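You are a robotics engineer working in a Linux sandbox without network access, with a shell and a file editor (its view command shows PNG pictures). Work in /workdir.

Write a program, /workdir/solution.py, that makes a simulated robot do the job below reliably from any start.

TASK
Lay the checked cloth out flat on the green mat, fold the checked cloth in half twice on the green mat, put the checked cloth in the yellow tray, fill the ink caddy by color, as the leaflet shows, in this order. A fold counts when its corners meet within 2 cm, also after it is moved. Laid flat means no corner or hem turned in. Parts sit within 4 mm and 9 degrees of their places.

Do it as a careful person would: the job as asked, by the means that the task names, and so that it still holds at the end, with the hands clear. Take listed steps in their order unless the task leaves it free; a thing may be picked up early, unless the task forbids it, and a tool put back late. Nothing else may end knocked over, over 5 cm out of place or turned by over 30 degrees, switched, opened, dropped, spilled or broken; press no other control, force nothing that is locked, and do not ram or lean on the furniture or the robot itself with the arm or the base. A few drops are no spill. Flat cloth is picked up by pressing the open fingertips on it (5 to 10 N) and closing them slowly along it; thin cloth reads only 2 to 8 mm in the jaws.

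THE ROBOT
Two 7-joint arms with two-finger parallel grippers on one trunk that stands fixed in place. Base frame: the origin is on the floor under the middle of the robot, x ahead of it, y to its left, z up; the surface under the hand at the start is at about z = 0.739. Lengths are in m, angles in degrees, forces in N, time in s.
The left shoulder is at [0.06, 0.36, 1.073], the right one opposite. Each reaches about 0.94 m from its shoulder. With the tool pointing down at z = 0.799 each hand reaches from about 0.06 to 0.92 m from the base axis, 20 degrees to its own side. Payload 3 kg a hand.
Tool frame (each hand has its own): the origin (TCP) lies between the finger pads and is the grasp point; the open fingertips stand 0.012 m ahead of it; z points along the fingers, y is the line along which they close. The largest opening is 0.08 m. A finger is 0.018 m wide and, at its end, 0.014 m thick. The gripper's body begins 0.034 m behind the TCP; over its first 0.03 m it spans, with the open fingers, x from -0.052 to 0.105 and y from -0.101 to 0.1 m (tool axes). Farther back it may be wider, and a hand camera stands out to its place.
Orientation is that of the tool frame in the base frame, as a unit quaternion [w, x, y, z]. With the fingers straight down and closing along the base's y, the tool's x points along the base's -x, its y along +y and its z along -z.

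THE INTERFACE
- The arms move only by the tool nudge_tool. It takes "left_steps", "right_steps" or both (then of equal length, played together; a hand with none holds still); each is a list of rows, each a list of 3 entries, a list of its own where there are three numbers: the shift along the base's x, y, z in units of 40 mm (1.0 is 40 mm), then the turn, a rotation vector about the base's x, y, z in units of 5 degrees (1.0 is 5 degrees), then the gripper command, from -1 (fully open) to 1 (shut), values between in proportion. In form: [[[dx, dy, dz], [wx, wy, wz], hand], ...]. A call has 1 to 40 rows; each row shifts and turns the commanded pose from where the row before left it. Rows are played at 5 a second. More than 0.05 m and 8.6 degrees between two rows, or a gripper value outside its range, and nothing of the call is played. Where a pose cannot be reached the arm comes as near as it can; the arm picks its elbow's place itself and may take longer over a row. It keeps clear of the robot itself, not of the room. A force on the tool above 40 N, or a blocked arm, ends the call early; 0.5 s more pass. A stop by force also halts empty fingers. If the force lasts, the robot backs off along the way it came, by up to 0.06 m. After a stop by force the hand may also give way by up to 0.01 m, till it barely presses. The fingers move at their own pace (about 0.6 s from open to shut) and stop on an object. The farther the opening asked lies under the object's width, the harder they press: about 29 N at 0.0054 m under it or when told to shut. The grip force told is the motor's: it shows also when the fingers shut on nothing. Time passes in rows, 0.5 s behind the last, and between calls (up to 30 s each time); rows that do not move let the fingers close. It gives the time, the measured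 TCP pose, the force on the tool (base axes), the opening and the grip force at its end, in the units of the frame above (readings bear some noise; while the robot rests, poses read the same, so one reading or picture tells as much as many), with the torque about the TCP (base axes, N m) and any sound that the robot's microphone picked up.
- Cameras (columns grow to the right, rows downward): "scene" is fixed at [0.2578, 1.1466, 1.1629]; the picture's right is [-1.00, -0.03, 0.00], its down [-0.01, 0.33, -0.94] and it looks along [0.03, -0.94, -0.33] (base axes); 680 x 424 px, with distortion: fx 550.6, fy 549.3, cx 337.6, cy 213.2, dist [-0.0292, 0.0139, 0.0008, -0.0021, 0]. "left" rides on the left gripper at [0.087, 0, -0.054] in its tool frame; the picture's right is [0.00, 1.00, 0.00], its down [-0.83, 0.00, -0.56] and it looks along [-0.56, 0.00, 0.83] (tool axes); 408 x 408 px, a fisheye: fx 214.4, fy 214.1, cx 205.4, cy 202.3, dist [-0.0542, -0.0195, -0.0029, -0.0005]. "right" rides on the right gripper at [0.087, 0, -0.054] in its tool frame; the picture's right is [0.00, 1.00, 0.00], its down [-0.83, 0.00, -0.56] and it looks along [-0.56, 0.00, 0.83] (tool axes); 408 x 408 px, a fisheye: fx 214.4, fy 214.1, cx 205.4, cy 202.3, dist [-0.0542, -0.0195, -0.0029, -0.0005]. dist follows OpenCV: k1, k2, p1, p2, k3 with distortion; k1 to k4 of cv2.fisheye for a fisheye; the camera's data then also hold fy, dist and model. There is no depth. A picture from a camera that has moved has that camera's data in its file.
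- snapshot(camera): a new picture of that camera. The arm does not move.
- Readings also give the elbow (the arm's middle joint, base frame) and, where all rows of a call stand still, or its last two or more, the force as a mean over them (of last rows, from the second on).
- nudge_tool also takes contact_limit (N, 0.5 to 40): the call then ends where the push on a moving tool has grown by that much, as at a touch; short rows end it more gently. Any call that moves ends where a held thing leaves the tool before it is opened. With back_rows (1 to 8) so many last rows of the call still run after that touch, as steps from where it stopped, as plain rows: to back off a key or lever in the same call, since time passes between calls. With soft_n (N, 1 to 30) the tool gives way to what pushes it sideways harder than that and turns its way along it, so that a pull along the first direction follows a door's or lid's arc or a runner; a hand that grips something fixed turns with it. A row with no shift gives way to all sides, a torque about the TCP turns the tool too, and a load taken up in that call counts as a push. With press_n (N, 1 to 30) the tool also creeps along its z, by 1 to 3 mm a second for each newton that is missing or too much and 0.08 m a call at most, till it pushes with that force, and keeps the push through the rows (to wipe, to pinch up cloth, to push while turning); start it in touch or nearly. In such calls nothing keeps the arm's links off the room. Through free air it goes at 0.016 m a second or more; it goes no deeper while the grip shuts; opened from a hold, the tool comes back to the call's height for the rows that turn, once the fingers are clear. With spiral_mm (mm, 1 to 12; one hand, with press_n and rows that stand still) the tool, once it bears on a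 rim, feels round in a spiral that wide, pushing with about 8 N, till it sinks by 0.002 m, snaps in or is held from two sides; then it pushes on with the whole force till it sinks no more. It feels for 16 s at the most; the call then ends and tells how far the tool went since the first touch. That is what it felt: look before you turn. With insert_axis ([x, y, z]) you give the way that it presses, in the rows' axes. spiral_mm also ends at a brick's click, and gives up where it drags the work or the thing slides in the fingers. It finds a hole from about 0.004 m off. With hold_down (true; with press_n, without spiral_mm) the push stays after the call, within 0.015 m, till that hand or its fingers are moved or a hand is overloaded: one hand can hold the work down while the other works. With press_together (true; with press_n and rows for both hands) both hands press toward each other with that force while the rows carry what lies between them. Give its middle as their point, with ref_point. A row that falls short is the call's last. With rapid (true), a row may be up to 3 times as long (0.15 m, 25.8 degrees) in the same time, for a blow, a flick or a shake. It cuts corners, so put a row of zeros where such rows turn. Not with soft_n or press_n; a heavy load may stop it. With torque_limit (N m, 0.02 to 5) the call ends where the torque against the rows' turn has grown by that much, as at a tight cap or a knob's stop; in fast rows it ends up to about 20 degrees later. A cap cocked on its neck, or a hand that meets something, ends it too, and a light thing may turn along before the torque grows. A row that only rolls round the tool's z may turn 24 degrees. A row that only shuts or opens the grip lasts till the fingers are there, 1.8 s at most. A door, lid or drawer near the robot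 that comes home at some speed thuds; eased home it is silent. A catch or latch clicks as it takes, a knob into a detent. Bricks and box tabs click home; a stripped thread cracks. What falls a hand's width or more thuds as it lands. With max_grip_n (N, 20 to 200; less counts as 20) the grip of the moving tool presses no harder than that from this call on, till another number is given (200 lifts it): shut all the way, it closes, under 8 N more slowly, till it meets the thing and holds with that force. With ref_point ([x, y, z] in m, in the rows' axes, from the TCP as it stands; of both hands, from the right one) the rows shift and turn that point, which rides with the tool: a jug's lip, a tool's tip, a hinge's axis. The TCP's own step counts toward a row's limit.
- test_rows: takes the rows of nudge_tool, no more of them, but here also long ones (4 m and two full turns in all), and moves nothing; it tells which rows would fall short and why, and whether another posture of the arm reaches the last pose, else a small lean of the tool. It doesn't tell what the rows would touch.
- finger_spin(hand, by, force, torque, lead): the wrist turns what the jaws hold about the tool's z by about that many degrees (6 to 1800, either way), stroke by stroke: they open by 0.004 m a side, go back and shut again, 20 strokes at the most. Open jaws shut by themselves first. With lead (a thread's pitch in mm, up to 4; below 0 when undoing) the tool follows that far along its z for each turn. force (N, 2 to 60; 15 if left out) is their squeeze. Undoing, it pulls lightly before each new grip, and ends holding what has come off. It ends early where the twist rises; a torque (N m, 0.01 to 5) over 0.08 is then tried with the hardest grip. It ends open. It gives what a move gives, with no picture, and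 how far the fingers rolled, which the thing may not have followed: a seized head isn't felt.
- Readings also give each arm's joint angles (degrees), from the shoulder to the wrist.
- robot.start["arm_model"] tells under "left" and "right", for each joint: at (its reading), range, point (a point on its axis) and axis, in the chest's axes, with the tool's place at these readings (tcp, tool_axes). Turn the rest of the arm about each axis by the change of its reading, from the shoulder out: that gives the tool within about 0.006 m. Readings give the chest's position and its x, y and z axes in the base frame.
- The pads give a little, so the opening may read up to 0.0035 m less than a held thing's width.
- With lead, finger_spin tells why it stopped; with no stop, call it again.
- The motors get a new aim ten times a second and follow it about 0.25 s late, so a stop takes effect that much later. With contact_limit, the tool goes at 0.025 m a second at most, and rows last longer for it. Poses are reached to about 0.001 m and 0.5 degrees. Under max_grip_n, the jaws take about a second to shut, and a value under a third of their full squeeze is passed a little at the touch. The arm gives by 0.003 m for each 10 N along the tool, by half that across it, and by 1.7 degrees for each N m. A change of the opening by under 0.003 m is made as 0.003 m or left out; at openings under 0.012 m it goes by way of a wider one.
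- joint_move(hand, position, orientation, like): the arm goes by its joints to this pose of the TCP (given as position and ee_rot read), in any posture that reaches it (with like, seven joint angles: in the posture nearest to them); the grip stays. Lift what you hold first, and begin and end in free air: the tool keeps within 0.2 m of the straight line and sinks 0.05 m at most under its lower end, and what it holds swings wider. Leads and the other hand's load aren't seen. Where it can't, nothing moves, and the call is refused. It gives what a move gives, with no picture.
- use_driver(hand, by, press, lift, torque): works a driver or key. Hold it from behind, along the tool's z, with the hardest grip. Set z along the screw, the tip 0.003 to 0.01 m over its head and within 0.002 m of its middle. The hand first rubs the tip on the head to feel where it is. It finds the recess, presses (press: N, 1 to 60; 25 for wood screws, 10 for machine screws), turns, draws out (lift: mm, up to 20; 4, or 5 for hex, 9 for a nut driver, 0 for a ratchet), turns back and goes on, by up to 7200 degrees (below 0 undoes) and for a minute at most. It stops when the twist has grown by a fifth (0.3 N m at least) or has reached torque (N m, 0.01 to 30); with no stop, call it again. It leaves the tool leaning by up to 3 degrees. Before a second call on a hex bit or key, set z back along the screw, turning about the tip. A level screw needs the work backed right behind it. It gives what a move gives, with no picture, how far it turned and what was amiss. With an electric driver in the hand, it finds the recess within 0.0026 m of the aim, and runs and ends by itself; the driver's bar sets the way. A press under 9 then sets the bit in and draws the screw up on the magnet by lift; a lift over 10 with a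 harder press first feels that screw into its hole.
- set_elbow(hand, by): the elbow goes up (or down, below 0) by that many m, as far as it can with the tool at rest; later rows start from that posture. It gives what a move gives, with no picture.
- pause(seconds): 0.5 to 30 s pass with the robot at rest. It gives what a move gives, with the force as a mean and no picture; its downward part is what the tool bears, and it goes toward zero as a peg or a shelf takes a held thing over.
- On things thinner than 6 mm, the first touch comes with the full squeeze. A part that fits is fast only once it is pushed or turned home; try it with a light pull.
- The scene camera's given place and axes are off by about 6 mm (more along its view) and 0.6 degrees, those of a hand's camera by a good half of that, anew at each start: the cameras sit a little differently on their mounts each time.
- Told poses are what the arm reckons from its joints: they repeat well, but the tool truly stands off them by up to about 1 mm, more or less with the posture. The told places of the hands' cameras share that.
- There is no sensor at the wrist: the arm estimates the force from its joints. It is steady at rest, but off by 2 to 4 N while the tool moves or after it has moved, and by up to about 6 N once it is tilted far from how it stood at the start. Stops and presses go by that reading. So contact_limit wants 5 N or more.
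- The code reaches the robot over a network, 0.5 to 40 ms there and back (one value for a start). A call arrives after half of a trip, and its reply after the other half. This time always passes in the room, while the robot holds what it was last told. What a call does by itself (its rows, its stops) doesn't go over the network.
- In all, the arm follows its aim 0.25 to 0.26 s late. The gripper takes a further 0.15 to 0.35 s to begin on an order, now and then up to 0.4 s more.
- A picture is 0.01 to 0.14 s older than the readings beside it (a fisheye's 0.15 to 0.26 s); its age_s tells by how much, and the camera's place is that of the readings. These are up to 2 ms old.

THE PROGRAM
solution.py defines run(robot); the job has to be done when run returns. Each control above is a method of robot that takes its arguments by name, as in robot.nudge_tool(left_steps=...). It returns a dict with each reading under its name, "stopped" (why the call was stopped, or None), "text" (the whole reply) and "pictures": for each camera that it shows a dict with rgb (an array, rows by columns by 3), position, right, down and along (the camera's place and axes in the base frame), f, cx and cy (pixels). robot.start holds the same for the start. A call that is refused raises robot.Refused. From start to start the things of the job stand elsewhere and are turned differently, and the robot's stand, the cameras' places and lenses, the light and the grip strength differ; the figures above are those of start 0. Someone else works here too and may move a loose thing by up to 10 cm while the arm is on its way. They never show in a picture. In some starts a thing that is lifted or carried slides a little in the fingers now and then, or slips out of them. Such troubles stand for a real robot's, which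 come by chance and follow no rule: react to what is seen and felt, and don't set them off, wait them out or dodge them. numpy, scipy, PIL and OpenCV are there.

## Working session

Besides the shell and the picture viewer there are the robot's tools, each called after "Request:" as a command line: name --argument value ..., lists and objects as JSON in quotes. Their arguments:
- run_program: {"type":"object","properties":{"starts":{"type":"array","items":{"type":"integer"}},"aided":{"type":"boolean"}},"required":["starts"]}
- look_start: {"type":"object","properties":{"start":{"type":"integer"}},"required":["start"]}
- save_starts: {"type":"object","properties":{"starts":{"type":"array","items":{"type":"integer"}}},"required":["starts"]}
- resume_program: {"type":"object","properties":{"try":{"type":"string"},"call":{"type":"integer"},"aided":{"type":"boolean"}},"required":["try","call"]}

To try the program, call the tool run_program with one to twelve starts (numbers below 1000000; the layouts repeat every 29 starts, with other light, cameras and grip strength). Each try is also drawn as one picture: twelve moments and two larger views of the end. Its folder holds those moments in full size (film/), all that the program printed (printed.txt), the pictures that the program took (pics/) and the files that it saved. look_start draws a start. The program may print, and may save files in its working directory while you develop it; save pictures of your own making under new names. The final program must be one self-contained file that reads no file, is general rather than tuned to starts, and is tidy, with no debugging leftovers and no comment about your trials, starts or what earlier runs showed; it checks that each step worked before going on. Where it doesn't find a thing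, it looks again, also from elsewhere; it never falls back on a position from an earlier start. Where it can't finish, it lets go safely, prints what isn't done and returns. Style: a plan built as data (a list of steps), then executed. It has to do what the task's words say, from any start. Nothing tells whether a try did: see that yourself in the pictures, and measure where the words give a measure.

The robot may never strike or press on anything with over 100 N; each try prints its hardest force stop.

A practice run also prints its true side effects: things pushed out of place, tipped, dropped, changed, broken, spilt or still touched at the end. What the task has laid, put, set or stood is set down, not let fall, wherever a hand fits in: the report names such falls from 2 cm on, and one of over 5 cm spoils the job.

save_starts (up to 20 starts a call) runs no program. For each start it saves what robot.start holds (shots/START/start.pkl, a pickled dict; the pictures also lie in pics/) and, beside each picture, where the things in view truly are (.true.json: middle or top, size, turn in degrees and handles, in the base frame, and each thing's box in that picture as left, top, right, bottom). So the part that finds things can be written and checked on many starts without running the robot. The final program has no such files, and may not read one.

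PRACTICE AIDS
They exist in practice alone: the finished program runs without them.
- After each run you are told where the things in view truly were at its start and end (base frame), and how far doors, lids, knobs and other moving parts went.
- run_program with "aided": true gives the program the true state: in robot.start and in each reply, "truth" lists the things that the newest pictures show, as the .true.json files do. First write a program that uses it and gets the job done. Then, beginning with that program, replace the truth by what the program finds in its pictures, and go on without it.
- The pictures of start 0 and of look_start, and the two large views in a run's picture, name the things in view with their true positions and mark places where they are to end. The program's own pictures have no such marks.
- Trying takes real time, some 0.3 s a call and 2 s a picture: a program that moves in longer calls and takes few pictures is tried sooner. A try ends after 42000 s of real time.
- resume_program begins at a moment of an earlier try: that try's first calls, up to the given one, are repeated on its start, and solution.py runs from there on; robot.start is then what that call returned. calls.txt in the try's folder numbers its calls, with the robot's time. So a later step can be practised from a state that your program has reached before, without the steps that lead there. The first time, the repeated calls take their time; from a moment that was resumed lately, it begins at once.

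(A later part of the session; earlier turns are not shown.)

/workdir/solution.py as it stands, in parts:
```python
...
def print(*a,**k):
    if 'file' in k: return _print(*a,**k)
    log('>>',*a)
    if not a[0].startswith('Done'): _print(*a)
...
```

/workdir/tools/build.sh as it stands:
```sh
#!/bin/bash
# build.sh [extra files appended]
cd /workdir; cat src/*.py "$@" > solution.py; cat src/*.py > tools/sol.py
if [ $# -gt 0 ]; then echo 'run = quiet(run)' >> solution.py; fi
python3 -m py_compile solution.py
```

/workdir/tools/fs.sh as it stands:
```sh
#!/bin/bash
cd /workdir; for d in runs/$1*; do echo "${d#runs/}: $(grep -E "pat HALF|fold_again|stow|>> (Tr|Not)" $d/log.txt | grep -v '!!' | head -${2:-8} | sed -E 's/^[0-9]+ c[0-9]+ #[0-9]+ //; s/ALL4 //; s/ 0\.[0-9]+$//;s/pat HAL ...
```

```bash
cd /workdir && cp -r src src_bak_0400 && cat src/60_cloth.py src/63_heap.py
```

```text
# ---------------------------------------------------------------- handling the cloth

HOME = np.array([0.0, 0.03])
PLEAT_WIDTH = 0.044
PLEAT_LEAD = {"left": -0.001, "right": 0.002}
OVERHANG = 0.02
CORNER_OVERHANG = 0.027
RELEASE_HEIGHT = 0.027
TRAY_WAY = np.array([(-0.056, 0.012), (-0.04, 0.055), (0.005, 0.12), (0.085, 0.165)])
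DIPS = ((30, 0.028), (25, 0.026), (22, 0.023), (19, 0.02), (17, 0.017), (14, 0.013))


@dataclass
class Hold:
    """How a hand takes an end of the folded cloth: turned by yaw and leant against that end's frame."""
    hand: str
    yaw: float
    lean: float

    def pose(self, frame, along, z, tilt, opening=0.0):
        """The fingers swung ahead by tilt, with the lower one's tip at a point of the frame's first axis."""
        ahead, r = at(frame.axes[0], 0), facing(frame.yaw + self.yaw, self.lean)
        swing = turn(np.cross(ahead, UP), tilt)
        offset = ahead * np.sign(tilt) * opening / 2 - r.apply(UP) * FINGERTIP
        return Pose(at(frame.world([along, 0.0]), z) + swing.apply(offset), swing * r)


class Fingers:
    """What the fingers do to cloth: pinch, pat, slide and let go."""
    HOVER = 0.028

    def __init__(self, table):
        self.table, self.arms = table, table.arms

    def hover(self, poses, opening, clearance=0.09):
        self.table.travel({hand: pose.raised(self.HOVER) for hand, pose in poses.items()}, opening, clearance)

    def land(self, poses):
        for hand in poses:
            self.arms.swing_elbow_out(hand)
        self.arms.move({hand: pose.raised(0.009) for hand, pose in poses.items()}, 0.05)
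        for hand, pose in poses.items():
            if not self.arms.touch_down(hand, pose.raised(-0.012)):
                raise Trouble("the fingers met no surface")

    def pinch(self, poses, width):
        """Presses the open fingers on the cloth and closes them along it."""
        self.land(poses)
        for _ in range(4):
            openings = np.linspace(width, 0.0, int(width / 0.0039) + 2).repeat(2)
            if not self.arms.play({hand: [(Pose(self.arms.pose(hand).p, pose.r), opening) for opening in openings]
                                   for hand, pose in poses.items()}, press_n=8):
                break
            width = max(self.arms.opening(hand) for hand in poses)
        self.arms.move({hand: self.arms.pose(hand).raised(0.01) for hand in poses}, 0.05, opening=0.0)

    def holding(self, hands, layers=1):
        return all(self.arms.opening(hand) >= 0.8 * layers * CLOTH_THICKNESS for hand in hands)

    def carry(self, paths):
        """Takes the held cloth along a list of poses for each hand."""
        while self.arms.play({hand: [(pose, 0.0) for pose in path] for hand, path in paths.items()}):
            hand, path = next(iter(paths.items()))
            reached = int(np.argmin([self.arms.pose(hand).gap(pose)[0] for pose in path]))
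            if not self.holding(paths) or reached == len(path) - 1:
                break
            paths = {hand: path[reached + 1:] for hand, path in paths.items()}
        if not self.holding(paths):
            raise Trouble("the cloth slipped from the fingers")

    def draw(self, goals, speed=0.1):
        self.arms.move(goals, speed, within=0.008)
        if not self.holding(goals):
            raise Trouble("the cloth slipped from the fingers")

    def unpleat(self, hand):
        """Lets go with the fingers pressed down, so that they draw the pleat flat."""
        pose = self.arms.pose(hand)
        self.land({hand: on_tips(pose.tip, self.table.mat_z, pose.r)})
        self.arms.play({hand: [(self.arms.pose(hand), opening) for opening in np.arange(0.012, 0.06, 0.005)]}, press_n=3)
        self.arms.lift([hand], self.HOVER)

    def let_go(self, hands, ahead):
        """Opens the fingers a little, towards the side that the held fold is to fall on."""
        self.arms.play({hand: [(self.arms.pose(hand).shifted(at(ahead, 0) * (opening / 2 - 0.004)), opening)
                               for opening in (0.012, 0.018, 0.024, 0.03)] for hand in hands})
        self.arms.lift(hands, 0.05)

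    def pat(self, spots, yaw, layers):
        """Presses the cloth flat at each of the spots."""
        floor, opening = self.table.mat_z, 0.02
        hand, rs = self.table.stance(spots, [yaw])
        self.table.make_room(hand, min(spots, key=lambda xy: SIDE[hand] * xy[1]))
        poses = [on_tips(xy, floor + layers * CLOTH_THICKNESS - 0.001, r) for xy, r in zip(spots, rs)]
        self.hover({hand: poses[0]}, opening)
        track = []
        for last, pose in zip(poses[:1] + poses, poses):
            shares = np.linspace(0, 1, int(np.ceil(np.max(np.divide(last.gap(pose), [0.04, 7])))) + 1)[1:]
            track += [last.towards(pose, share).raised(self.HOVER) for share in shares]
            track += [pose.raised(height) for height in (0.024, 0.014, 0.005, 0.0, 0.0, 0.0, 0.016, self.HOVER)]
        self.arms.play({hand: [(pose, opening) for pose in track]})

    def slide(self, ways, opening=0.012, force=8, squeeze=0.0):
        """Presses the fingertips on the cloth at the first of their poses, and slides it along through the others.

        A squeeze raises a low wave between the fingers.
        """
        starts = {hand: way[0] for hand, way in ways.items()}
        self.hover(starts, opening)
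        self.land(starts)
        for leg in range(1, max(map(len, ways.values()))):
            distance, angle = np.max([way[leg - 1].gap(way[leg]) for way in ways.values()], 0)
            shares = np.r_[0, np.linspace(0, 1, int(max(distance / 0.012, angle / 3, 3)) + 1)]
            sunk = {hand: self.arms.pose(hand).p[2] - way[leg - 1].p[2] for hand, way in ways.items()}
            if self.arms.play({hand: [(way[leg - 1].towards(way[leg], share).raised(sunk[hand]), opening - squeeze)
                                      for share in shares] for hand, way in ways.items()}, press_n=force):
                break
        self.arms.lift(ways, self.HOVER)

    def turn_about(self, start, goal, yaws, force):
        """Slides folded cloth from one frame to another, with the open fingers pressed on its middle."""
        table, swing = self.table, wrap(goal.yaw - start.yaw)

        def way(hand, yaw):
            r = table.leaning(hand, [start.centre], yaw - swing)
            return [on_tips(start.centre, table.mat_z, r), on_tips(goal.centre, table.mat_z, turn(UP, swing) * r)]

        def ease(option):
            hand, poses = option
            roll = self.arms.twist(hand, poses[1]) - self.arms.twist(hand, poses[0])
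            return min(self.arms.reserve(hand, *poses), 0.1) - poses[0].r.apply(UP)[2] - (abs(roll - swing) > 180)

        hand, poses = max(((hand, way(hand, goal.yaw + yaw)) for yaw, hand in product(yaws, HANDS)), key=ease)
        table.make_room(hand, min(start.centre, goal.centre, key=lambda xy: SIDE[hand] * xy[1]))
        self.slide({hand: poses}, 0.07, force)

    def take_overhang(self, hold, end, depth, layers):
        """Reaches under the end that stands out over the table's edge, turns it up and takes it that deep by its faces.

        Gives how much of the cloth stands in the jaws: the more, the lower they dipped and the thicker it reads.
        """
        table, arms, hand = self.table, self.arms, hold.hand
        edge = table.edge - table.mat.local(end.centre)[0]
        table.make_room(hand, end.centre)
        table.travel({hand: hold.pose(end, -0.006, table.z + 0.05, 20, FULL_OPENING)}, FULL_OPENING)
        for tilt, dip in DIPS:
            way = [hold.pose(end, along, table.z + height, tilt, FULL_OPENING) for along, height in (
                (-0.006, 0.02), (-0.006, -dip), (min(dip * np.tan(np.radians(tilt)) - 0.002, edge - 0.004), -dip),
                (edge - 0.004, 0.002), (depth, 0.012))]
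            if arms.can_reach(hand, [pose.raised(-0.005) for pose in way]):
                break
        for pose in way:
            arms.move({hand: pose}, 0.05)
        arms.play({hand: [(hold.pose(end, depth, table.z + 0.012, tilt, opening), opening)
                          for opening in np.r_[np.linspace(0.07, 0, 8), 0, 0, 0]]})
        if not self.holding([hand], layers):
            raise Trouble("the fingers did not catch all layers of the cloth")
        return dip + np.interp(arms.opening(hand) / (layers * CLOTH_THICKNESS), (1.1, 1.35), (0.006, 0.0135))

    def put_down(self, hand):
        """Brings the cloth that a hand holds down on the mat: the higher it hangs, the farther from the table's edge."""
        table, pose = self.table, self.arms.pose(hand)
        height = pose.p[2] - table.mat_z
        spot = table.mat.world(np.clip(table.mat.local(pose.p), [min(height - 0.23, 0.0), -0.1], 0.1))
        table.make_room(hand, spot)
        for level in (height, min(height, 0.03)):
            self.arms.move({hand: self.arms.within_reach(hand, Pose(at(spot, table.mat_z + level), pose.r))}, 0.08, within=0.02)

    def release(self):
        """Lays down whatever cloth the fingers hold, and lifts them clear."""
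        arms = self.arms
        shut = sorted((hand for hand in HANDS if not arms.asked_opening[hand]), key=arms.opening)
        for hand in shut:
            if hand == shut[-1] and self.holding([hand]):
                self.put_down(hand)
            arms.set_opening([hand], FULL_OPENING)
        for hand in HANDS:
            if arms.pose(hand).p[2] < self.table.z + 0.1:
                arms.lift([hand], 0.1)


class Spreader:
    """Passes a crumpled cloth from hand to hand by its lowest tip, until it hangs by two neighbouring corners."""
    BITES = ((0.032, 0.05), (0.045, 0.07))

    def __init__(self, fingers):
        self.fingers, self.table, self.arms = fingers, fingers.table, fingers.arms
        self.lane = self.table.mat.shifted([-0.03, 0.04])

    def is_clear(self, hand, pose):
        """Whether the gripper keeps off the leaflet, the things to the right of the mat and a hand that holds the cloth."""
        table, other = self.table, self.arms.pose(OTHER[hand])
        (x, y), z = table.mat.local(pose.body).T, pose.body[:, 2] - table.z
        across = unit(pose.p - other.p)
        beside = (pose.body @ across).min() > (other.body @ across).max() + 0.03 and SIDE[hand] * across[1] > 0.4
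        return ((x - z / LEAFLET_SLOPE).max() < MAT_SIZE[0] / 2 and not np.any((y < -0.21) & (z < 0.07))
                and (beside or self.arms.asked_opening[OTHER[hand]]))

    def grips(self, hand, sight, towards, depth):
        """The poses in which the hand can pinch the cloth that deep inside its outline, the farthest in a direction first."""
        table = self.table
        for tip in sight.outline[np.argsort(-self.lane.local(sight.outline) @ towards)[::5]]:
            inward = sight.inward(tip)
            spot = tip + depth * inward
            for swing in (0, 20, -20, 40, -40, 60, -60, 180):
                r = table.leaning(hand, [spot], angle_of(inward) + swing)
                pose = on_tips(spot, table.mat_z, r)
                if table.mat.local(tip)[0] > table.edge and not table.shortfall(hand, [spot], r) and self.is_clear(hand, pose):
                    yield pose

    def take_tip(self, hand, sight, towards):
        """Pinches the cloth as far as it can in a direction; tells whether the hand got hold of it."""
        for depth, width in self.BITES:
            pose = next(self.grips(hand, sight, towards, depth), None)
            if pose:
                self.table.make_room(hand, pose.p)
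                self.fingers.hover({hand: pose}, width, 0.13)
                self.fingers.pinch({hand: pose}, width)
                if self.fingers.holding([hand]):
                    return True
                self.arms.move({hand: pose.raised(0.1)}, opening=width)
        return False

    def holding_pose(self, hand, x, aside, height, yaw=90):
        """The hand that far to its own side of the lane, turned by yaw towards the other one."""
        r = facing(self.lane.yaw - yaw * SIDE[hand], 12)
        return self.arms.within_reach(hand, on_tips(self.lane.world([x, aside * SIDE[hand]]), self.table.mat_z + height, r), 0.005)

    def lay(self, hands, *places):
        """Lays the hanging cloth down trailing, on a way through the given holding poses."""
        way = np.vstack([np.linspace(last, place, 14)[1:] for last, place in zip(places, places[1:])])
        self.fingers.draw({hand: self.holding_pose(hand, *places[0]) for hand in hands}, 0.15)
        self.fingers.carry({hand: [self.holding_pose(hand, *place) for place in way] for hand in hands})

    def trail(self, hand):
        """Lets the cloth hang from one hand and lays it across the mat, so that its lowest tip points to the other hand."""
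        self.arms.lift([hand], 0.2)
        self.table.make_room(hand, self.lane.world([0.0, -0.21 * SIDE[hand]]))
        self.lay([hand], (0.0, -0.21, 0.42), (0.0, 0.1, 0.08), (0.0, 0.14, 0.03))

    def shake_out(self, sense):
        """Draws the cloth taut between the hands, shakes it and lays it down, going away (sense 1) or coming near (-1)."""
        def half_span():
            return np.linalg.norm(arms.pose("left").tip - arms.pose("right").tip) / 2

        arms = self.arms
        arms.lift(HANDS, 0.1)
        self.fingers.draw({hand: self.holding_pose(hand, 0.0, max(half_span() - 0.02, 0.07), 0.32) for hand in HANDS}, 0.15)
        arms.glide({hand: self.holding_pose(hand, 0.0, 0.7 * CLOTH_SIDE, 0.32) for hand in HANDS}, 0.025, contact_limit=6)
        aside = half_span() - 0.004
        arms.play({hand: [(self.holding_pose(hand, x, aside - 0.008, 0.32), 0.0) for x in (0.0, *(0.07, 0.07, -0.07, -0.07) * 3, 0.0)]
                   for hand in HANDS}, rapid=True)
        near = max(0.31 - self.lane.centre[0], -0.21)
        way = {1: ((near, 0.3), (near, 0.17), (0.0, 0.05), (0.11, 0.015)), -1: ((0.14, 0.27), (-0.07, 0.05), (-0.11, 0.015))}
        yaw = 90 + sense * (45 if aside > 0.098 else 0)
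        self.lay(HANDS, *[(x, min(aside, 0.14 + height), height, yaw) for x, height in way[sense]])

    def spread(self, sight, look_at_mat):
        table, fingers, lane = self.table, self.fingers, self.lane
        hand, sense = table.nearer_hand(sight.middle), -1
        self.take_tip(hand, sight, [0, SIDE[hand]])
        for _ in range(10):
            free = OTHER[hand]
            if self.arms.asked_opening[free]:
                self.trail(hand)
                towards = [0, SIDE[free]]
            else:
                self.shake_out(sense)
                fingers.unpleat(free)
                sense = -sense
                towards = [sense, 0]
            picture = table.look_at(free, lane.world([0.0, 0.17 * SIDE[free]]), 0.27, lane.yaw - 90 * SIDE[free])
            sight = Sight(table, [picture], 0.008)
            if sight.area > 0.56 * CLOTH_SIDE ** 2:
                fingers.unpleat(hand)
                sight = look_at_mat()
                if sight.area > 0.78 * CLOTH_SIDE ** 2 and sight.corner_gaps().max() < 0.03:
                    return
                self.take_tip(hand, sight, [sense, SIDE[hand]])
                towards = [sense, SIDE[free]]
            elif not any(self.grips(free, sight, towards, self.BITES[0][0])):
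                fingers.unpleat(hand)
            if self.take_tip(free, sight, towards):
                hand = free
        raise Trouble("the cloth does not open out")
```

```bash
cd /workdir && tools/build.sh exp/dev.py exp/devc.py exp/devp.py exp/e47.py && cat exp/e47.py exp/e54.py exp/e77.py && wc -l exp/dev.py exp/devc.py exp/devp.py
```

```text
_print=print
def print(*a,**k):
    if 'file' in k: return _print(*a,**k)
    log('>>',*a)
    if not a[0].startswith('Done'): _print(*a)
for _n in ('fold_again','stow'): watch(Cloth,_n)
_mp=make_plan
def make_plan(r):
    p=_mp(r)
    for s in p[1:5]: s.attempts=2
    return p
_draw=Fingers.draw
def _dr(self,goals,*a,**k):
    _draw(self,goals,*a,**k)
    if traceback.extract_stack()[-2].name=='fold_once':
        for h in HANDS: self.arms.picture(h)
        scene(self.arms,'lift',quietly=True)
Fingers.draw=_dr
  110 exp/dev.py
   40 exp/devc.py
   26 exp/devp.py
  176 total
```

Request:
run_program --starts '[301,302,303,304]' --aided true

```text
start 301: the program ran to its end; ended at 546 s after 340 calls; force stops 0; side effects: none; picture: runs/151_start301/film.png
truly, at the start (base frame, m): checked cloth middle [0.451, 0.392, 0.727], its own corners [[0.341, 0.535, 0.66], [0.342, 0.234, 0.686], [0.607, 0.255, 0.735], [0.579, 0.556, 0.733]], 90% lying open; green mat top [0.561, 0.062, 0.734], turned -90.0 degrees; yellow tray top [0.708, 0.434, 0.736], turned -95.0 degrees; pink ink cube middle [0.409, -0.253, 0.742], turned -110.0 degrees; pink dauber middle [0.539, -0.321, 0.758], turned -89.0 degrees; pink ink refill middle [0.546, -0.223, 0.762], turned -165.0 degrees; yellow ink cube middle [0.428, -0.386, 0.742], turned -45.0 degrees; yellow dauber middle [0.524, -0.156, 0.759],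 turned 158.0 degrees; yellow ink refill middle [0.519, -0.278, 0.762], turned -167.0 degrees; blue ink cube middle [0.468, -0.154, 0.744], turned -49.0 degrees; blue dauber middle [0.49, -0.22, 0.758], turned -7.0 degrees; blue ink refill middle [0.426, -0.324, 0.762], turned 34.0 degrees; oak ink caddy middle [0.658, -0.263, 0.743], turned -90.0 degrees; yellow tray middle [0.708, 0.434, 0.746], turned -95.0 degrees
truly, at the end (base frame, m): checked cloth middle [0.709, 0.44, 0.746], its own corners [[0.631, 0.373, 0.737], [0.642, 0.383, 0.743], [0.642, 0.377, 0.741], [0.64, 0.377, 0.739]], 22% lying open; green mat top [0.561, 0.062, 0.734], turned -90.0 degrees; yellow tray top [0.708, 0.434, 0.736], turned -95.0 degrees; pink ink cube middle [0.605, -0.209, 0.755], turned -91.0 degrees; pink dauber middle [0.659, -0.208, 0.771], turned -89.0 degrees; pink ink refill middle [0.709, -0.208, 0.775], turned 165.0 degrees; yellow ink cube middle [0.605, -0.263, 0.755], turned 0.0 degrees; yellow dauber middle [0.66, -0.262, 0.771], turned -158.0 degrees; yellow ink refill middle [0.71, -0.262, 0.775], turned -137.0 degrees; blue ink cube middle [0.604, -0.315, 0.755], turned -90.0 degrees; blue dauber middle [0.661, -0.316, 0.771], turned -7.0 degrees; blue ink refill middle [0.709, -0.316, 0.775], turned -11.0 degrees; folded blue baby t-shirt middle [0.557, 0.657, 0.761]; folded blue baby t-shirt middle [0.551, 0.65, 0.741]; oak ink caddy middle [0.656, -0.262, 0.743], turned -90.0 degrees; yellow tray middle [0.708, 0.434, 0.746], turned -95.0 degrees

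start 302: the program ran to its end; ended at 686 s after 466 calls; force stops 0; side effects: none; picture: runs/151_start302/film.png
truly, at the start (base frame, m): checked cloth middle [0.441, 0.434, 0.738], its own corners [[0.344, 0.607, 0.689], [0.335, 0.307, 0.666], [0.561, 0.266, 0.747], [0.599, 0.566, 0.745]], 85% lying open; green mat top [0.54, 0.103, 0.746], turned -93.0 degrees; yellow tray top [0.745, 0.434, 0.748], turned -125.0 degrees; pink ink cube middle [0.365, -0.214, 0.755], turned -97.0 degrees; pink dauber middle [0.48, -0.213, 0.77], turned -18.0 degrees; pink ink refill middle [0.495, -0.146, 0.774], turned 96.0 degrees; yellow ink cube middle [0.341, -0.272, 0.755], turned -107.0 degrees; yellow dauber middle [0.435, -0.129, 0.77], turned -92.0 degrees; yellow ink refill middle [0.409, -0.271, 0.774], turned 94.0 degrees; blue ink cube middle [0.375, -0.139, 0.755], turned 29.0 degrees; blue dauber middle [0.415, -0.317, 0.77], turned 17.0 degrees; blue ink refill middle [0.471, -0.263, 0.774], turned -155.0 degrees; oak ink caddy middle [0.622, -0.226, 0.755], turned -93.0 degrees; yellow tray middle [0.745, 0.434, 0.758], turned -125.0 degrees; ink caddy leaflet middle [0.878, 0.007, 0.877], turned -106.0 degrees
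truly, at the end (base frame, m): checked cloth middle [0.746, 0.437, 0.755], its own corners [[0.646, 0.417, 0.749], [0.649, 0.423, 0.756], [0.652, 0.416, 0.755], [0.657, 0.412, 0.751]], 27% lying open; green mat top [0.54, 0.103, 0.746], turned -93.0 degrees; yellow tray top [0.745, 0.434, 0.748], turned -125.0 degrees; pink ink cube middle [0.573, -0.17, 0.768], turned 178.0 degrees; pink dauber middle [0.627, -0.172, 0.783], turned -18.0 degrees; pink ink refill middle [0.678, -0.174, 0.787], turned 95.0 degrees; yellow ink cube middle [0.569, -0.222, 0.768], turned -3.0 degrees; yellow dauber middle [0.625, -0.226, 0.783], turned -46.0 degrees; yellow ink refill middle [0.674, -0.228, 0.787], turned 143.0 degrees; blue ink cube middle [0.568, -0.276, 0.768], turned -2.0 degrees; blue dauber middle [0.621, -0.28, 0.783], turned 17.0 degrees; blue ink refill middle [0.672, -0.281, 0.787], turned 159.0 degrees; folded blue baby t-shirt middle [0.564, 0.697, 0.773]; folded blue baby t-shirt middle [0.558, 0.691, 0.754]; oak ink caddy middle [0.621, -0.226, 0.755], turned -93.0 degrees
Trouble: the blue dauber is no longer where it was
Trouble: the yellow cube is not in the fingers as it should be

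start 303: the program ran to its end; ended at 559 s after 353 calls; force stops 0; side effects: none; picture: runs/151_start303/film.png
truly, at the start (base frame, m): checked cloth middle [0.529, 0.363, 0.742], its own corners [[0.438, 0.513, 0.67], [0.405, 0.214, 0.702], [0.671, 0.213, 0.748], [0.668, 0.512, 0.758]], 88% lying open; green mat top [0.602, 0.009, 0.749], turned -96.0 degrees; yellow tray top [0.83, 0.32, 0.751], turned -108.0 degrees; pink ink cube middle [0.415, -0.305, 0.758], turned -96.0 degrees; pink dauber middle [0.543, -0.331, 0.773], turned 84.0 degrees; pink ink refill middle [0.441, -0.215, 0.777], turned 162.0 degrees; yellow ink cube middle [0.399, -0.374, 0.758], turned -85.0 degrees; yellow dauber middle [0.48, -0.275, 0.773], turned -88.0 degrees; yellow ink refill middle [0.526, -0.389, 0.777], turned -98.0 degrees; blue ink cube middle [0.549, -0.235, 0.758], turned -131.0 degrees; blue dauber middle [0.466, -0.35, 0.773], turned 99.0 degrees; blue ink refill middle [0.542, -0.285, 0.777], turned -94.0 degrees; oak ink caddy middle [0.664, -0.325, 0.758], turned -96.0 degrees; yellow tray middle [0.83, 0.32, 0.761], turned -108.0 degrees; ink caddy leaflet middle [0.946, -0.108, 0.88], turned -110.0 degrees
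truly, at the end (base frame, m): checked cloth middle [0.826, 0.324, 0.76], its own corners [[0.739, 0.281, 0.752], [0.739, 0.286, 0.761], [0.738, 0.28, 0.76], [0.745, 0.283, 0.756]], 24% lying open; green mat top [0.602, 0.009, 0.749], turned -96.0 degrees; yellow tray top [0.83, 0.32, 0.751], turned -108.0 degrees; pink ink cube middle [0.623, -0.268, 0.771], turned -98.0 degrees; pink dauber middle [0.678, -0.275, 0.786], turned 84.0 degrees; pink ink refill middle [0.727, -0.281, 0.79], turned -155.0 degrees; yellow ink cube middle [0.614, -0.323, 0.771], turned -98.0 degrees; yellow dauber middle [0.671, -0.33, 0.786], turned -44.0 degrees; yellow ink refill middle [0.72, -0.335, 0.79], turned -129.0 degrees; blue ink cube middle [0.609, -0.375, 0.771], turned -98.0 degrees; blue dauber middle [0.663, -0.382, 0.786], turned 97.0 degrees; blue ink refill middle [0.713, -0.389, 0.79], turned -35.0 degrees; oak ink caddy middle [0.666, -0.329, 0.758], turned -98.0 degrees; folded blue baby t-shirt middle [0.663, 0.6, 0.776]; folded blue baby t-shirt middle [0.657, 0.595, 0.757]

start 304: the program ran to its end; ended at 584 s after 373 calls; force stops 0; side effects: none; picture: runs/151_start304/film.png
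truly, at the start (base frame, m): checked cloth middle [0.408, 0.373, 0.73], its own corners [[0.294, 0.525, 0.675], [0.321, 0.226, 0.662], [0.559, 0.232, 0.739], [0.538, 0.534, 0.737]], 84% lying open; green mat top [0.558, 0.054, 0.738], turned -84.0 degrees; yellow tray top [0.666, 0.4, 0.74], turned -87.0 degrees; pink ink cube middle [0.438, -0.246, 0.747], turned -77.0 degrees; pink dauber middle [0.557, -0.199, 0.762], turned 98.0 degrees; pink ink refill middle [0.55, -0.361, 0.766], turned 157.0 degrees; yellow ink cube middle [0.432, -0.357, 0.747], turned -80.0 degrees; yellow dauber middle [0.572, -0.287, 0.762], turned -89.0 degrees; yellow ink refill middle [0.436, -0.401, 0.766], turned -91.0 degrees; blue ink cube middle [0.42, -0.179, 0.748], turned -148.0 degrees; blue dauber middle [0.51, -0.298, 0.762], turned 132.0 degrees; blue ink refill middle [0.488, -0.225, 0.766], turned -138.0 degrees; oak ink caddy middle [0.69, -0.258, 0.747], turned -84.0 degrees; yellow tray middle [0.666, 0.4, 0.75], turned -87.0 degrees
truly, at the end (base frame, m): checked cloth middle [0.665, 0.404, 0.747], its own corners [[0.601, 0.329, 0.741], [0.6, 0.33, 0.749], [0.604, 0.325, 0.747], [0.608, 0.332, 0.743]], 27% lying open; green mat top [0.558, 0.054, 0.738], turned -84.0 degrees; yellow tray top [0.666, 0.4, 0.74], turned -87.0 degrees; pink ink cube middle [0.634, -0.21, 0.76], turned 6.0 degrees; pink dauber middle [0.688, -0.202, 0.775], turned 97.0 degrees; pink ink refill middle [0.739, -0.198, 0.779], turned 142.0 degrees; yellow ink cube middle [0.638, -0.262, 0.76], turned -83.0 degrees; yellow dauber middle [0.695, -0.257, 0.775], turned -44.0 degrees; yellow ink refill middle [0.744, -0.251, 0.779], turned -166.0 degrees; blue ink cube middle [0.645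, -0.316, 0.76], turned -84.0 degrees; blue dauber middle [0.699, -0.311, 0.775], turned 133.0 degrees; blue ink refill middle [0.749, -0.304, 0.779], turned -138.0 degrees; folded blue baby t-shirt middle [0.489, 0.644, 0.765]; folded blue baby t-shirt middle [0.484, 0.638, 0.746]; yellow tray middle [0.666, 0.4, 0.75], turned -87.0 degrees; oak ink caddy middle [0.69, -0.258, 0.747], turned -84.0 degrees
Trouble: the yellow cube is not in the fingers as it should be
```

View /workdir/runs/151_start302/film.png

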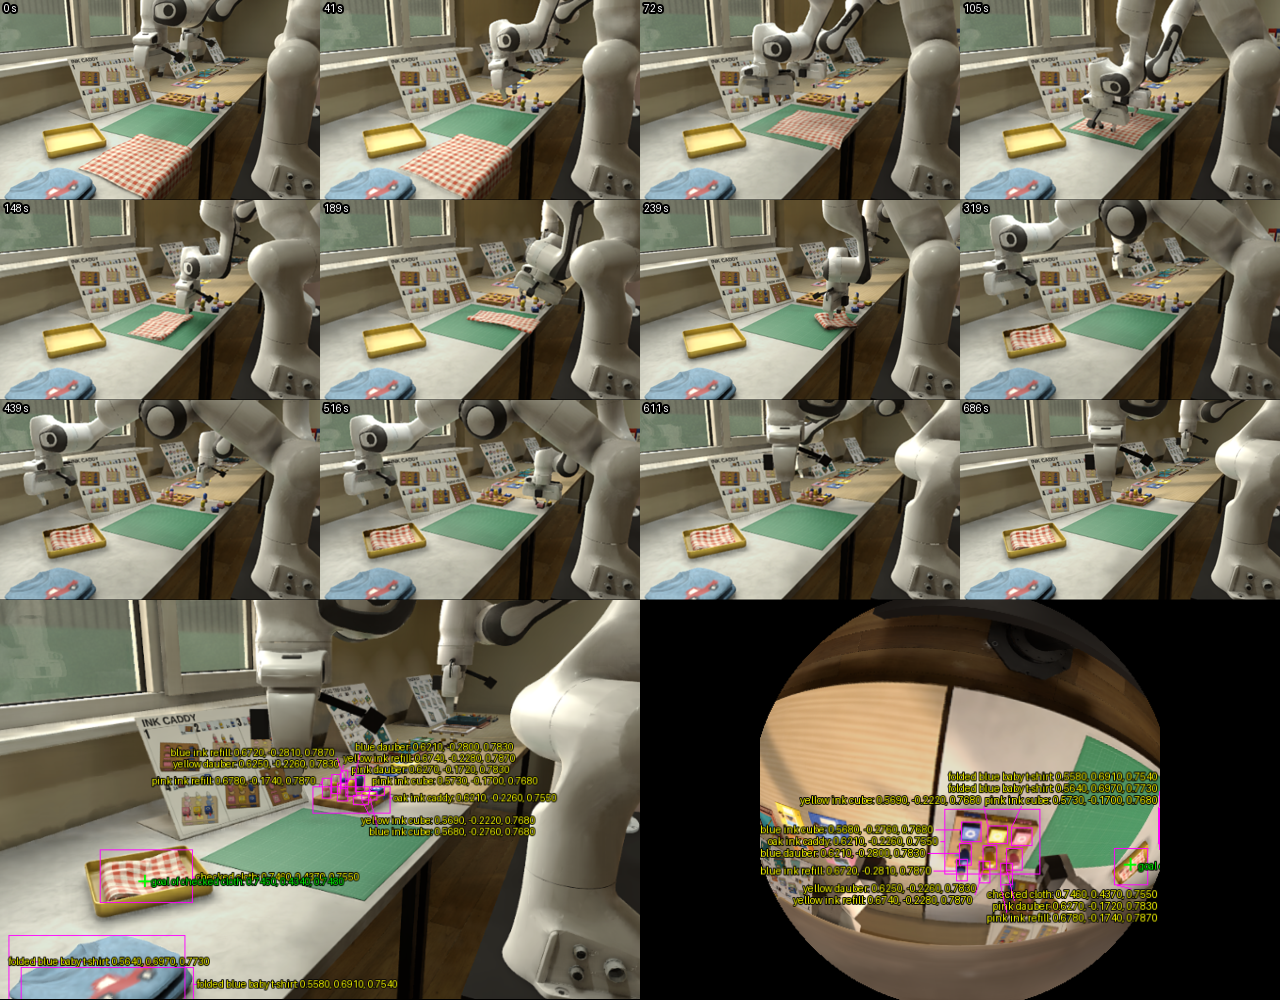

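```bash
cd /workdir && tools/fs.sh 151 && cat exp/devc.py exp/devp.py
```

```text
151_start301: H (7,3,-2 -5,-6,-1) top 8|Q 14 (3,1,-2 3,-3,-4 6,-11,-6) top 22|T 16 (1,-6,-2 -1,-6,-4 -10,-11,-6) top 34
151_start302: H (11,2,-2 3,1,-1) top 14|Q 13 (8,5,0 4,11,-5 7,-1,-7) top 29|T 14 (6,-4,-1 13,-4,-5 1,-7,-7) top 31|>> Trouble: the blue dauber is no longer where it was|>> Trouble: the yellow cube is not in the fingers as it should be
151_start303: H (9,4,-2 -4,-2,-1) top 10|Q 10 (4,1,-2 -2,5,-5 3,-4,-7) top 23|T 10 (1,-6,-1 7,-1,-5 2,-5,-9) top 28
151_start304: H (7,3,-2 0,0,-2) top 15|Q 11 (3,4,-1 -7,4,-5 -2,-3,-7) top 25|T 10 (4,-5,-2 8,2,-6 1,-1,-8) top 29|>> Trouble: the yellow cube is not in the fingers as it should be
PRESS=8
_ch=Cloth.choose_hold
def _c(self,*a):
    r=_ch(self,*a);log('   hold',r[0].hand,r[0].yaw,r[0].lean,'%.2f'%r[1],r[2]);return r
Cloth.choose_hold=_c
_to=Fingers.take_overhang
def _t(self,hold,*a):
    try: return _to(self,hold,*a)
    finally: self.arms.picture(hold.hand);log('   tilt %.0f'%np.degrees(np.arccos(-self.arms.pose(hold.hand).r.apply(UP)[2])))
Fingers.take_overhang=_t
def rep(a,tag):
    scene(a,tag,quietly=True);log('%.0f'%a.state['clock'],'c%d'%_CALLS[0],'#%d'%_N[0],tag,fold_report(),'top %.0f'%(1000*(TRUTH['checked cloth']['top_z']-a.tab.mat_z)))
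def d_press(t,f,xy,yaw,force,rows=10,opening=0.0,floor=None,to=None,hands=HANDS):
    a=t.arms; floor=t.mat_z if floor is None else floor
    hand,rs=t.stance([xy]+([to] if to is not None else []),[yaw],hands); r=rs[0]
    t.make_room(hand,xy)
    p={hand:on_tips(xy,floor,r)}
    f.hover(p,opening);f.land(p)
    s=a.pose(hand); d=at(to-xy,0) if to is not None else np.zeros(3)
    a.play({hand:[(Pose(s.p+d*k,r),opening) for k in np.r_[0,np.linspace(0,1,rows)]]},press_n=force,insert_axis=[0,0,-1])
    rep(a,'  down')
    a.lift([hand],0.04)
class _S:
    def smooth(self, start, end, floor, hands=HANDS):
        """Smooths the cloth from start to end, in strokes of one finger while the other holds it down."""
        ahead, length = unit(end - start), np.linalg.norm(end - start) - FINGER_THICKNESS
        strokes = int(np.ceil(length / FULL_OPENING))
        stride = length / strokes
        spots = [start + ahead * (FINGER_THICKNESS / 2 + stride * k) for k in range(strokes)]
        hand, rs = self.table.stance([xy + ahead * stride / 4 for xy in spots], [angle_of(ahead) + 90], hands)
        self.table.make_room(hand, min(start, end, key=lambda xy: SIDE[hand] * xy[1]))
        for xy, r in zip(spots, rs):
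            pose = {hand: on_tips(xy, floor, r)}
            self.hover(pose, 0.002, 0.09 if xy is spots[0] else 0.0)
            self.land(pose)
            self.arms.play({hand: [(self.arms.pose(hand).shifted(at(ahead, 0) * opening / 2), opening)
                                   for opening in np.linspace(0.01, stride, 9)]}, press_n=PRESS, insert_axis=[0, 0, -1])
            self.arms.lift([hand], self.HOVER)

Fingers.smooth=_S.smooth
# ---- parts hooks
def _tp(part):
    t = TRUTH.get(part.name.replace('refill', 'ink refill').replace('cube', 'ink cube'))
    return t
def _err(part):
    t = _tp(part)
    return (mm(part.pose.p - t['centre']) + (' tilt %d/%d' % (part.tilt, t['tilt']) if t['tilt'] + part.tilt > 3 else '')) if t and part.pose else '-' if part.pose else 'NONE'
def after(cls, name, f):
    g = getattr(cls, name)
    def _w(self, *a, **k):
        r = g(self, *a, **k); f(self, r, *a); return r
    setattr(cls, name, _w)
_LM = [None]
_bm = best_match
def best_match(*a):
    _LM[0] = _bm(*a); return _LM[0]
_SH = [0]
after(View, 'fit_caddy', lambda s, r, *a: _SH.__setitem__(0, r[1]))
after(Caddy, 'fit_camera', lambda s, r: log('mount', (s.arms.mount[s.hand] * 1000).round(1)))
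after(Caddy, 'find', lambda s, r: log('%.0f c%d caddy' % (s.arms.state['clock'], _CALLS[0]), mm(s.table.mat.local(s.rect.centre)), '%.2f' % _SH[0]))
after(Caddy, 'find_parts', lambda s, r: log('%.0f c%d #%d parts' % (s.arms.state['clock'], _CALLS[0], _N[0]), *[_err(p) for p in s.loose()]))
after(Caddy, 'confirm_loose', lambda s, r, p, v, k: (k < 0.5 or not r) and log('%.0f c%d #%d' % (s.arms.state['clock'], _CALLS[0], _N[0]), p.name, r, _err(p), '%.2f %.2f' % (_LM[0].paint, _LM[0].outline), 'yaw %.0f lean %.0f' % (s.arms.pose(s.hand).yaw, np.degrees(np.arcsin(-s.arms.pose(s.hand).r.apply([1, 0, 0])[2])))))
after(Caddy, 'confirm_seated', lambda s, r, p, v: log('    seated', p.name, r, '%.2f' % (max(w.ring_contrast(s.seat_of(p).raised(0.0105).p) for w in v) if p.kind.square else _LM[0].outline), 'cad %.2f' % _SH[0]))
after(Filler, 'set_down', lambda s, r, *a: log('    set down'))
def _lean(r): return np.degrees(np.arcsin(-r.apply([1,0,0])[2]))
after(Filler, 'next_transfer', lambda s, t: (t.spot is not None or t.slack < 0.01) and log('  T', t.part.name, 'w%d s%d' % (t.width * 1000, t.slack * 1000), 'yaw %d lean %d -> %d %d' % (t.pick.yaw, _lean(t.pick.r), Pose(0, t.r).yaw, _lean(t.r)), 'strain %.1f' % t.strain, t.spot is not None and mm(s.table.mat.local(t.spot))))
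```

View /workdir/runs/150_start33/film.png

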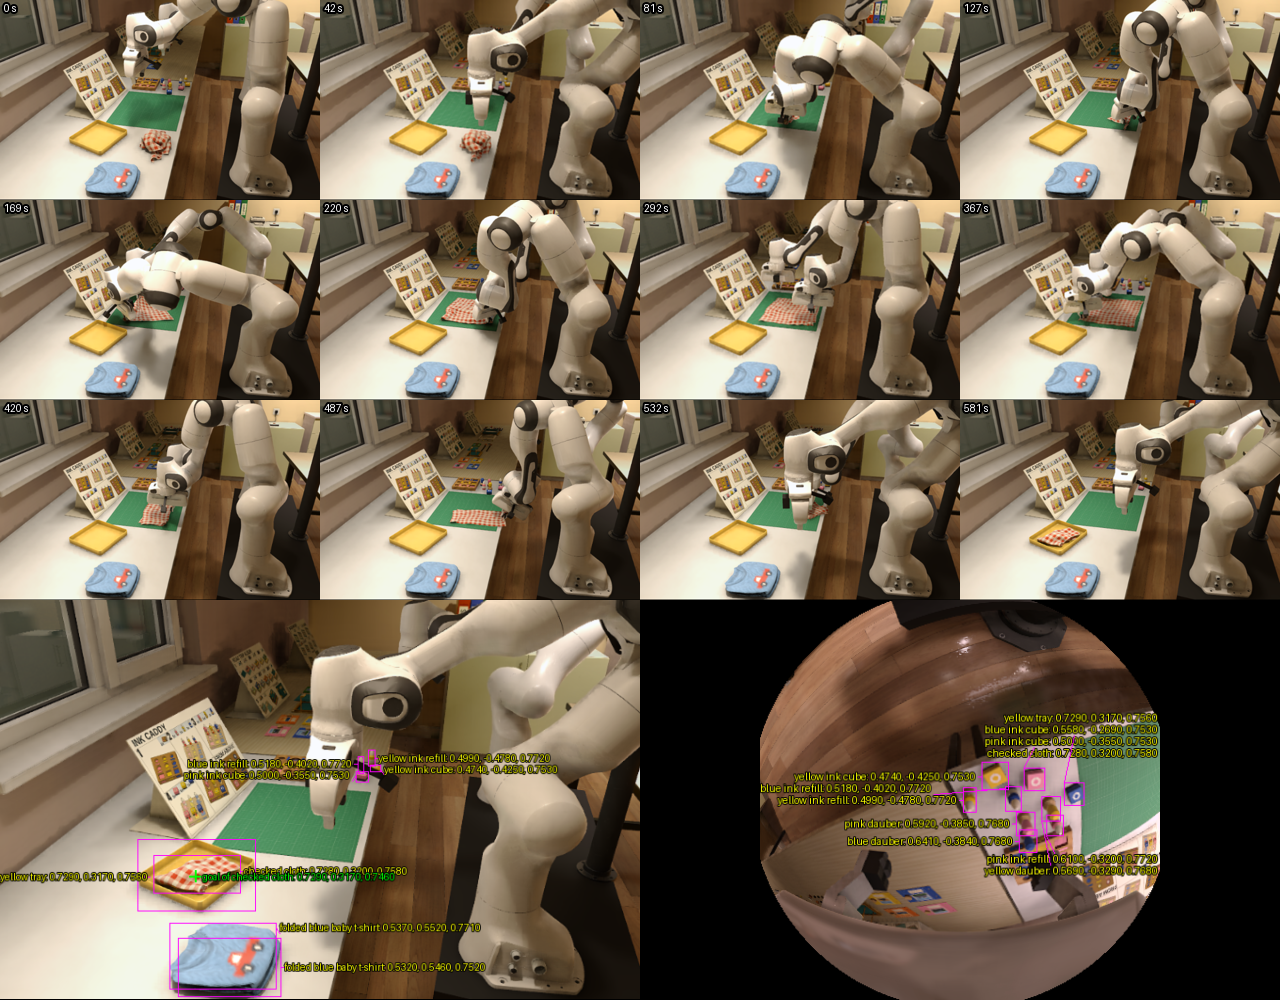

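```bash
cd /workdir && cat tools/hp.sh && tools/hp.sh 150 | cut -c1-200 | head -70; cat exp/devh.py exp/e71.py exp/e61.py exp/e52.py
```

```text
#!/bin/bash
cd /workdir; for d in runs/$1*; do echo; echo == $d; grep -E "ROUND|SQ|>> [TNC]|!!|pat |fold_again|stow" $d/log.txt | sed -E 's/^[0-9]+ (c[0-9]+) (#[0-9]+) ROUND (.*) \[\[.*\]\]/\1\2 \3/;s/span //' | cut -c1-130 | awk '/^c[0-9]/{printf "%s | ",$0; next} {print}'; done

== runs/150_start15
c45#14 l3.9 -420 0.32 | c61#17 l3.7 r3.5 301 0.35 | c84#21 l2.9 r3.4 151 0.4 | c106#25 l2.9 r4.2 165 0.34 | c129#29 l2.7 r4.1 337 0.22 | c151#33 l2.7 r5.0 208 0.21 | c173#37 l3.5 r5.0 209 0.24 | c198#
>> Trouble: the cloth does not open out
>> Not done: lay the cloth out flat on the mat
>> Not done: fold the cloth in half
>> Not done: fold the cloth in half again
>> Not done: put the cloth in the tray

== runs/150_start20
c43#14 r5.0 -420 0.21 |    !! 127.5 draw.move.glide left hand out of reach, approached as far as the arm can: row 9 (row 9: the arm is stretched; short by
   !! 128.2 draw.move.glide left hand out of reach, approached as far as the arm can: row 1 (row 1: the arm is stretched; short by
   !! 128.9 draw.move.glide left hand out of reach, approached as far as the arm can: row 1 (row 1: the arm is stretched; short by
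>> Trouble: a hand cannot reach its goal
>> Not done: lay the cloth out flat on the mat
>> Not done: fold the cloth in half
>> Not done: fold the cloth in half again
>> Not done: put the cloth in the tray

== runs/150_start33
c45#14 l5.2 -420 0.29 | c62#17 l5.2 r3.7 249 0.27 | c84#21 l2.2 r3.7 248 0.5 | c107#25 l2.2 r3.0 213 0.82 |    SQ sides [296, 297, 301, 297]
438 c243 #55 pat HALF [[-7,-13,-5],[18,-18,1]] top 12 0.52
499 c278 #64 fold_again ALL4 79 [[59,-46,-2],[42,-66,-1],[62,-49,3]] x686 top 22 0.26
573 c320 #74 stow ALL4 79 [[-48,-44,-6],[-65,-16,-18],[-61,-48,-12]] x578 top 35 0.19

== runs/150_start4
c44#14 l4.3 -420 0.34 | c61#17 l4.3 r2.9 256 0.41 | c84#21 l2.4 r2.9 202 0.71 | c127#29 l2.9 r2.2 237 0.7 | c170#37 l2.6 r2.4 231 0.71 | c212#45 l2.4 r1.7 243 0.71 |    !! 468.0 spread._w.unpleat stop
c256#53 l3.1 r2.6 243 0.71 | c299#61 l2.6 r2.4 224 0.72 | c343#69 l2.2 r2.4 256 0.75 | c388#77 l2.4 r2.2 231 0.73 | >> Trouble: the cloth does not open out
>> Not done: lay the cloth out flat on the mat
>> Not done: fold the cloth in half
>> Not done: fold the cloth in half again
>> Not done: put the cloth in the tray
def loc(t):
    c=true_cloth();return mm(np.c_[t.mat.local(c),c[:,2]-t.mat_z])
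def hrep(t,tag):
    scene(t.arms,tag,zoom=130,quietly=True);log('%.0f'%t.arms.state['clock'],'c%d'%_CALLS[0],'#%d'%_N[0],tag,loc(t),TRUTH['checked cloth']['lies_open'])
_lay=Spreader.lay
def _l(self,hands,*p):
    A=self.arms;s='ROUND '+' '.join('%s%.1f'%(h[0],1000*A.opening(h)) for h in hands)+' span %.0f'%(2000*p[0][1])
    _lay(self,hands,*p);hrep(self.table,s)
Spreader.lay=_l
_su=Cloth.square_up
def _s(self,*a): _su(self,*a);hrep(self.table,'square_up');log('   SQ',fold_report())
Cloth.square_up=_s
_mp=make_plan
def make_plan(r):
    p=_mp(r);p=p[:2]+p[-1:]
    for s in p: s.attempts=1
    return p
_mp=make_plan
def make_plan(r):
    p=_mp(r);p=p[:5]+p[-1:]
    for s in p: s.attempts=1
    return p
```

```bash
cd /workdir && tail -3 solution.py && python3 -c "
for s in range(305,335): print(s, s%29, end=' | ')"
```

```text
    if not a[0].startswith('Done'): _print(*a)
for _n in ('fold_again','stow'): watch(Cloth,_n)
run = quiet(run)
305 15 | 306 16 | 307 17 | 308 18 | 309 19 | 310 20 | 311 21 | 312 22 | 313 23 | 314 24 | 315 25 | 316 26 | 317 27 | 318 28 | 319 0 | 320 1 | 321 2 | 322 3 | 323 4 | 324 5 | 325 6 | 326 7 | 327 8 | 328 9 | 329 10 | 330 11 | 331 12 | 332 13 | 333 14 | 334 15 | 
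```

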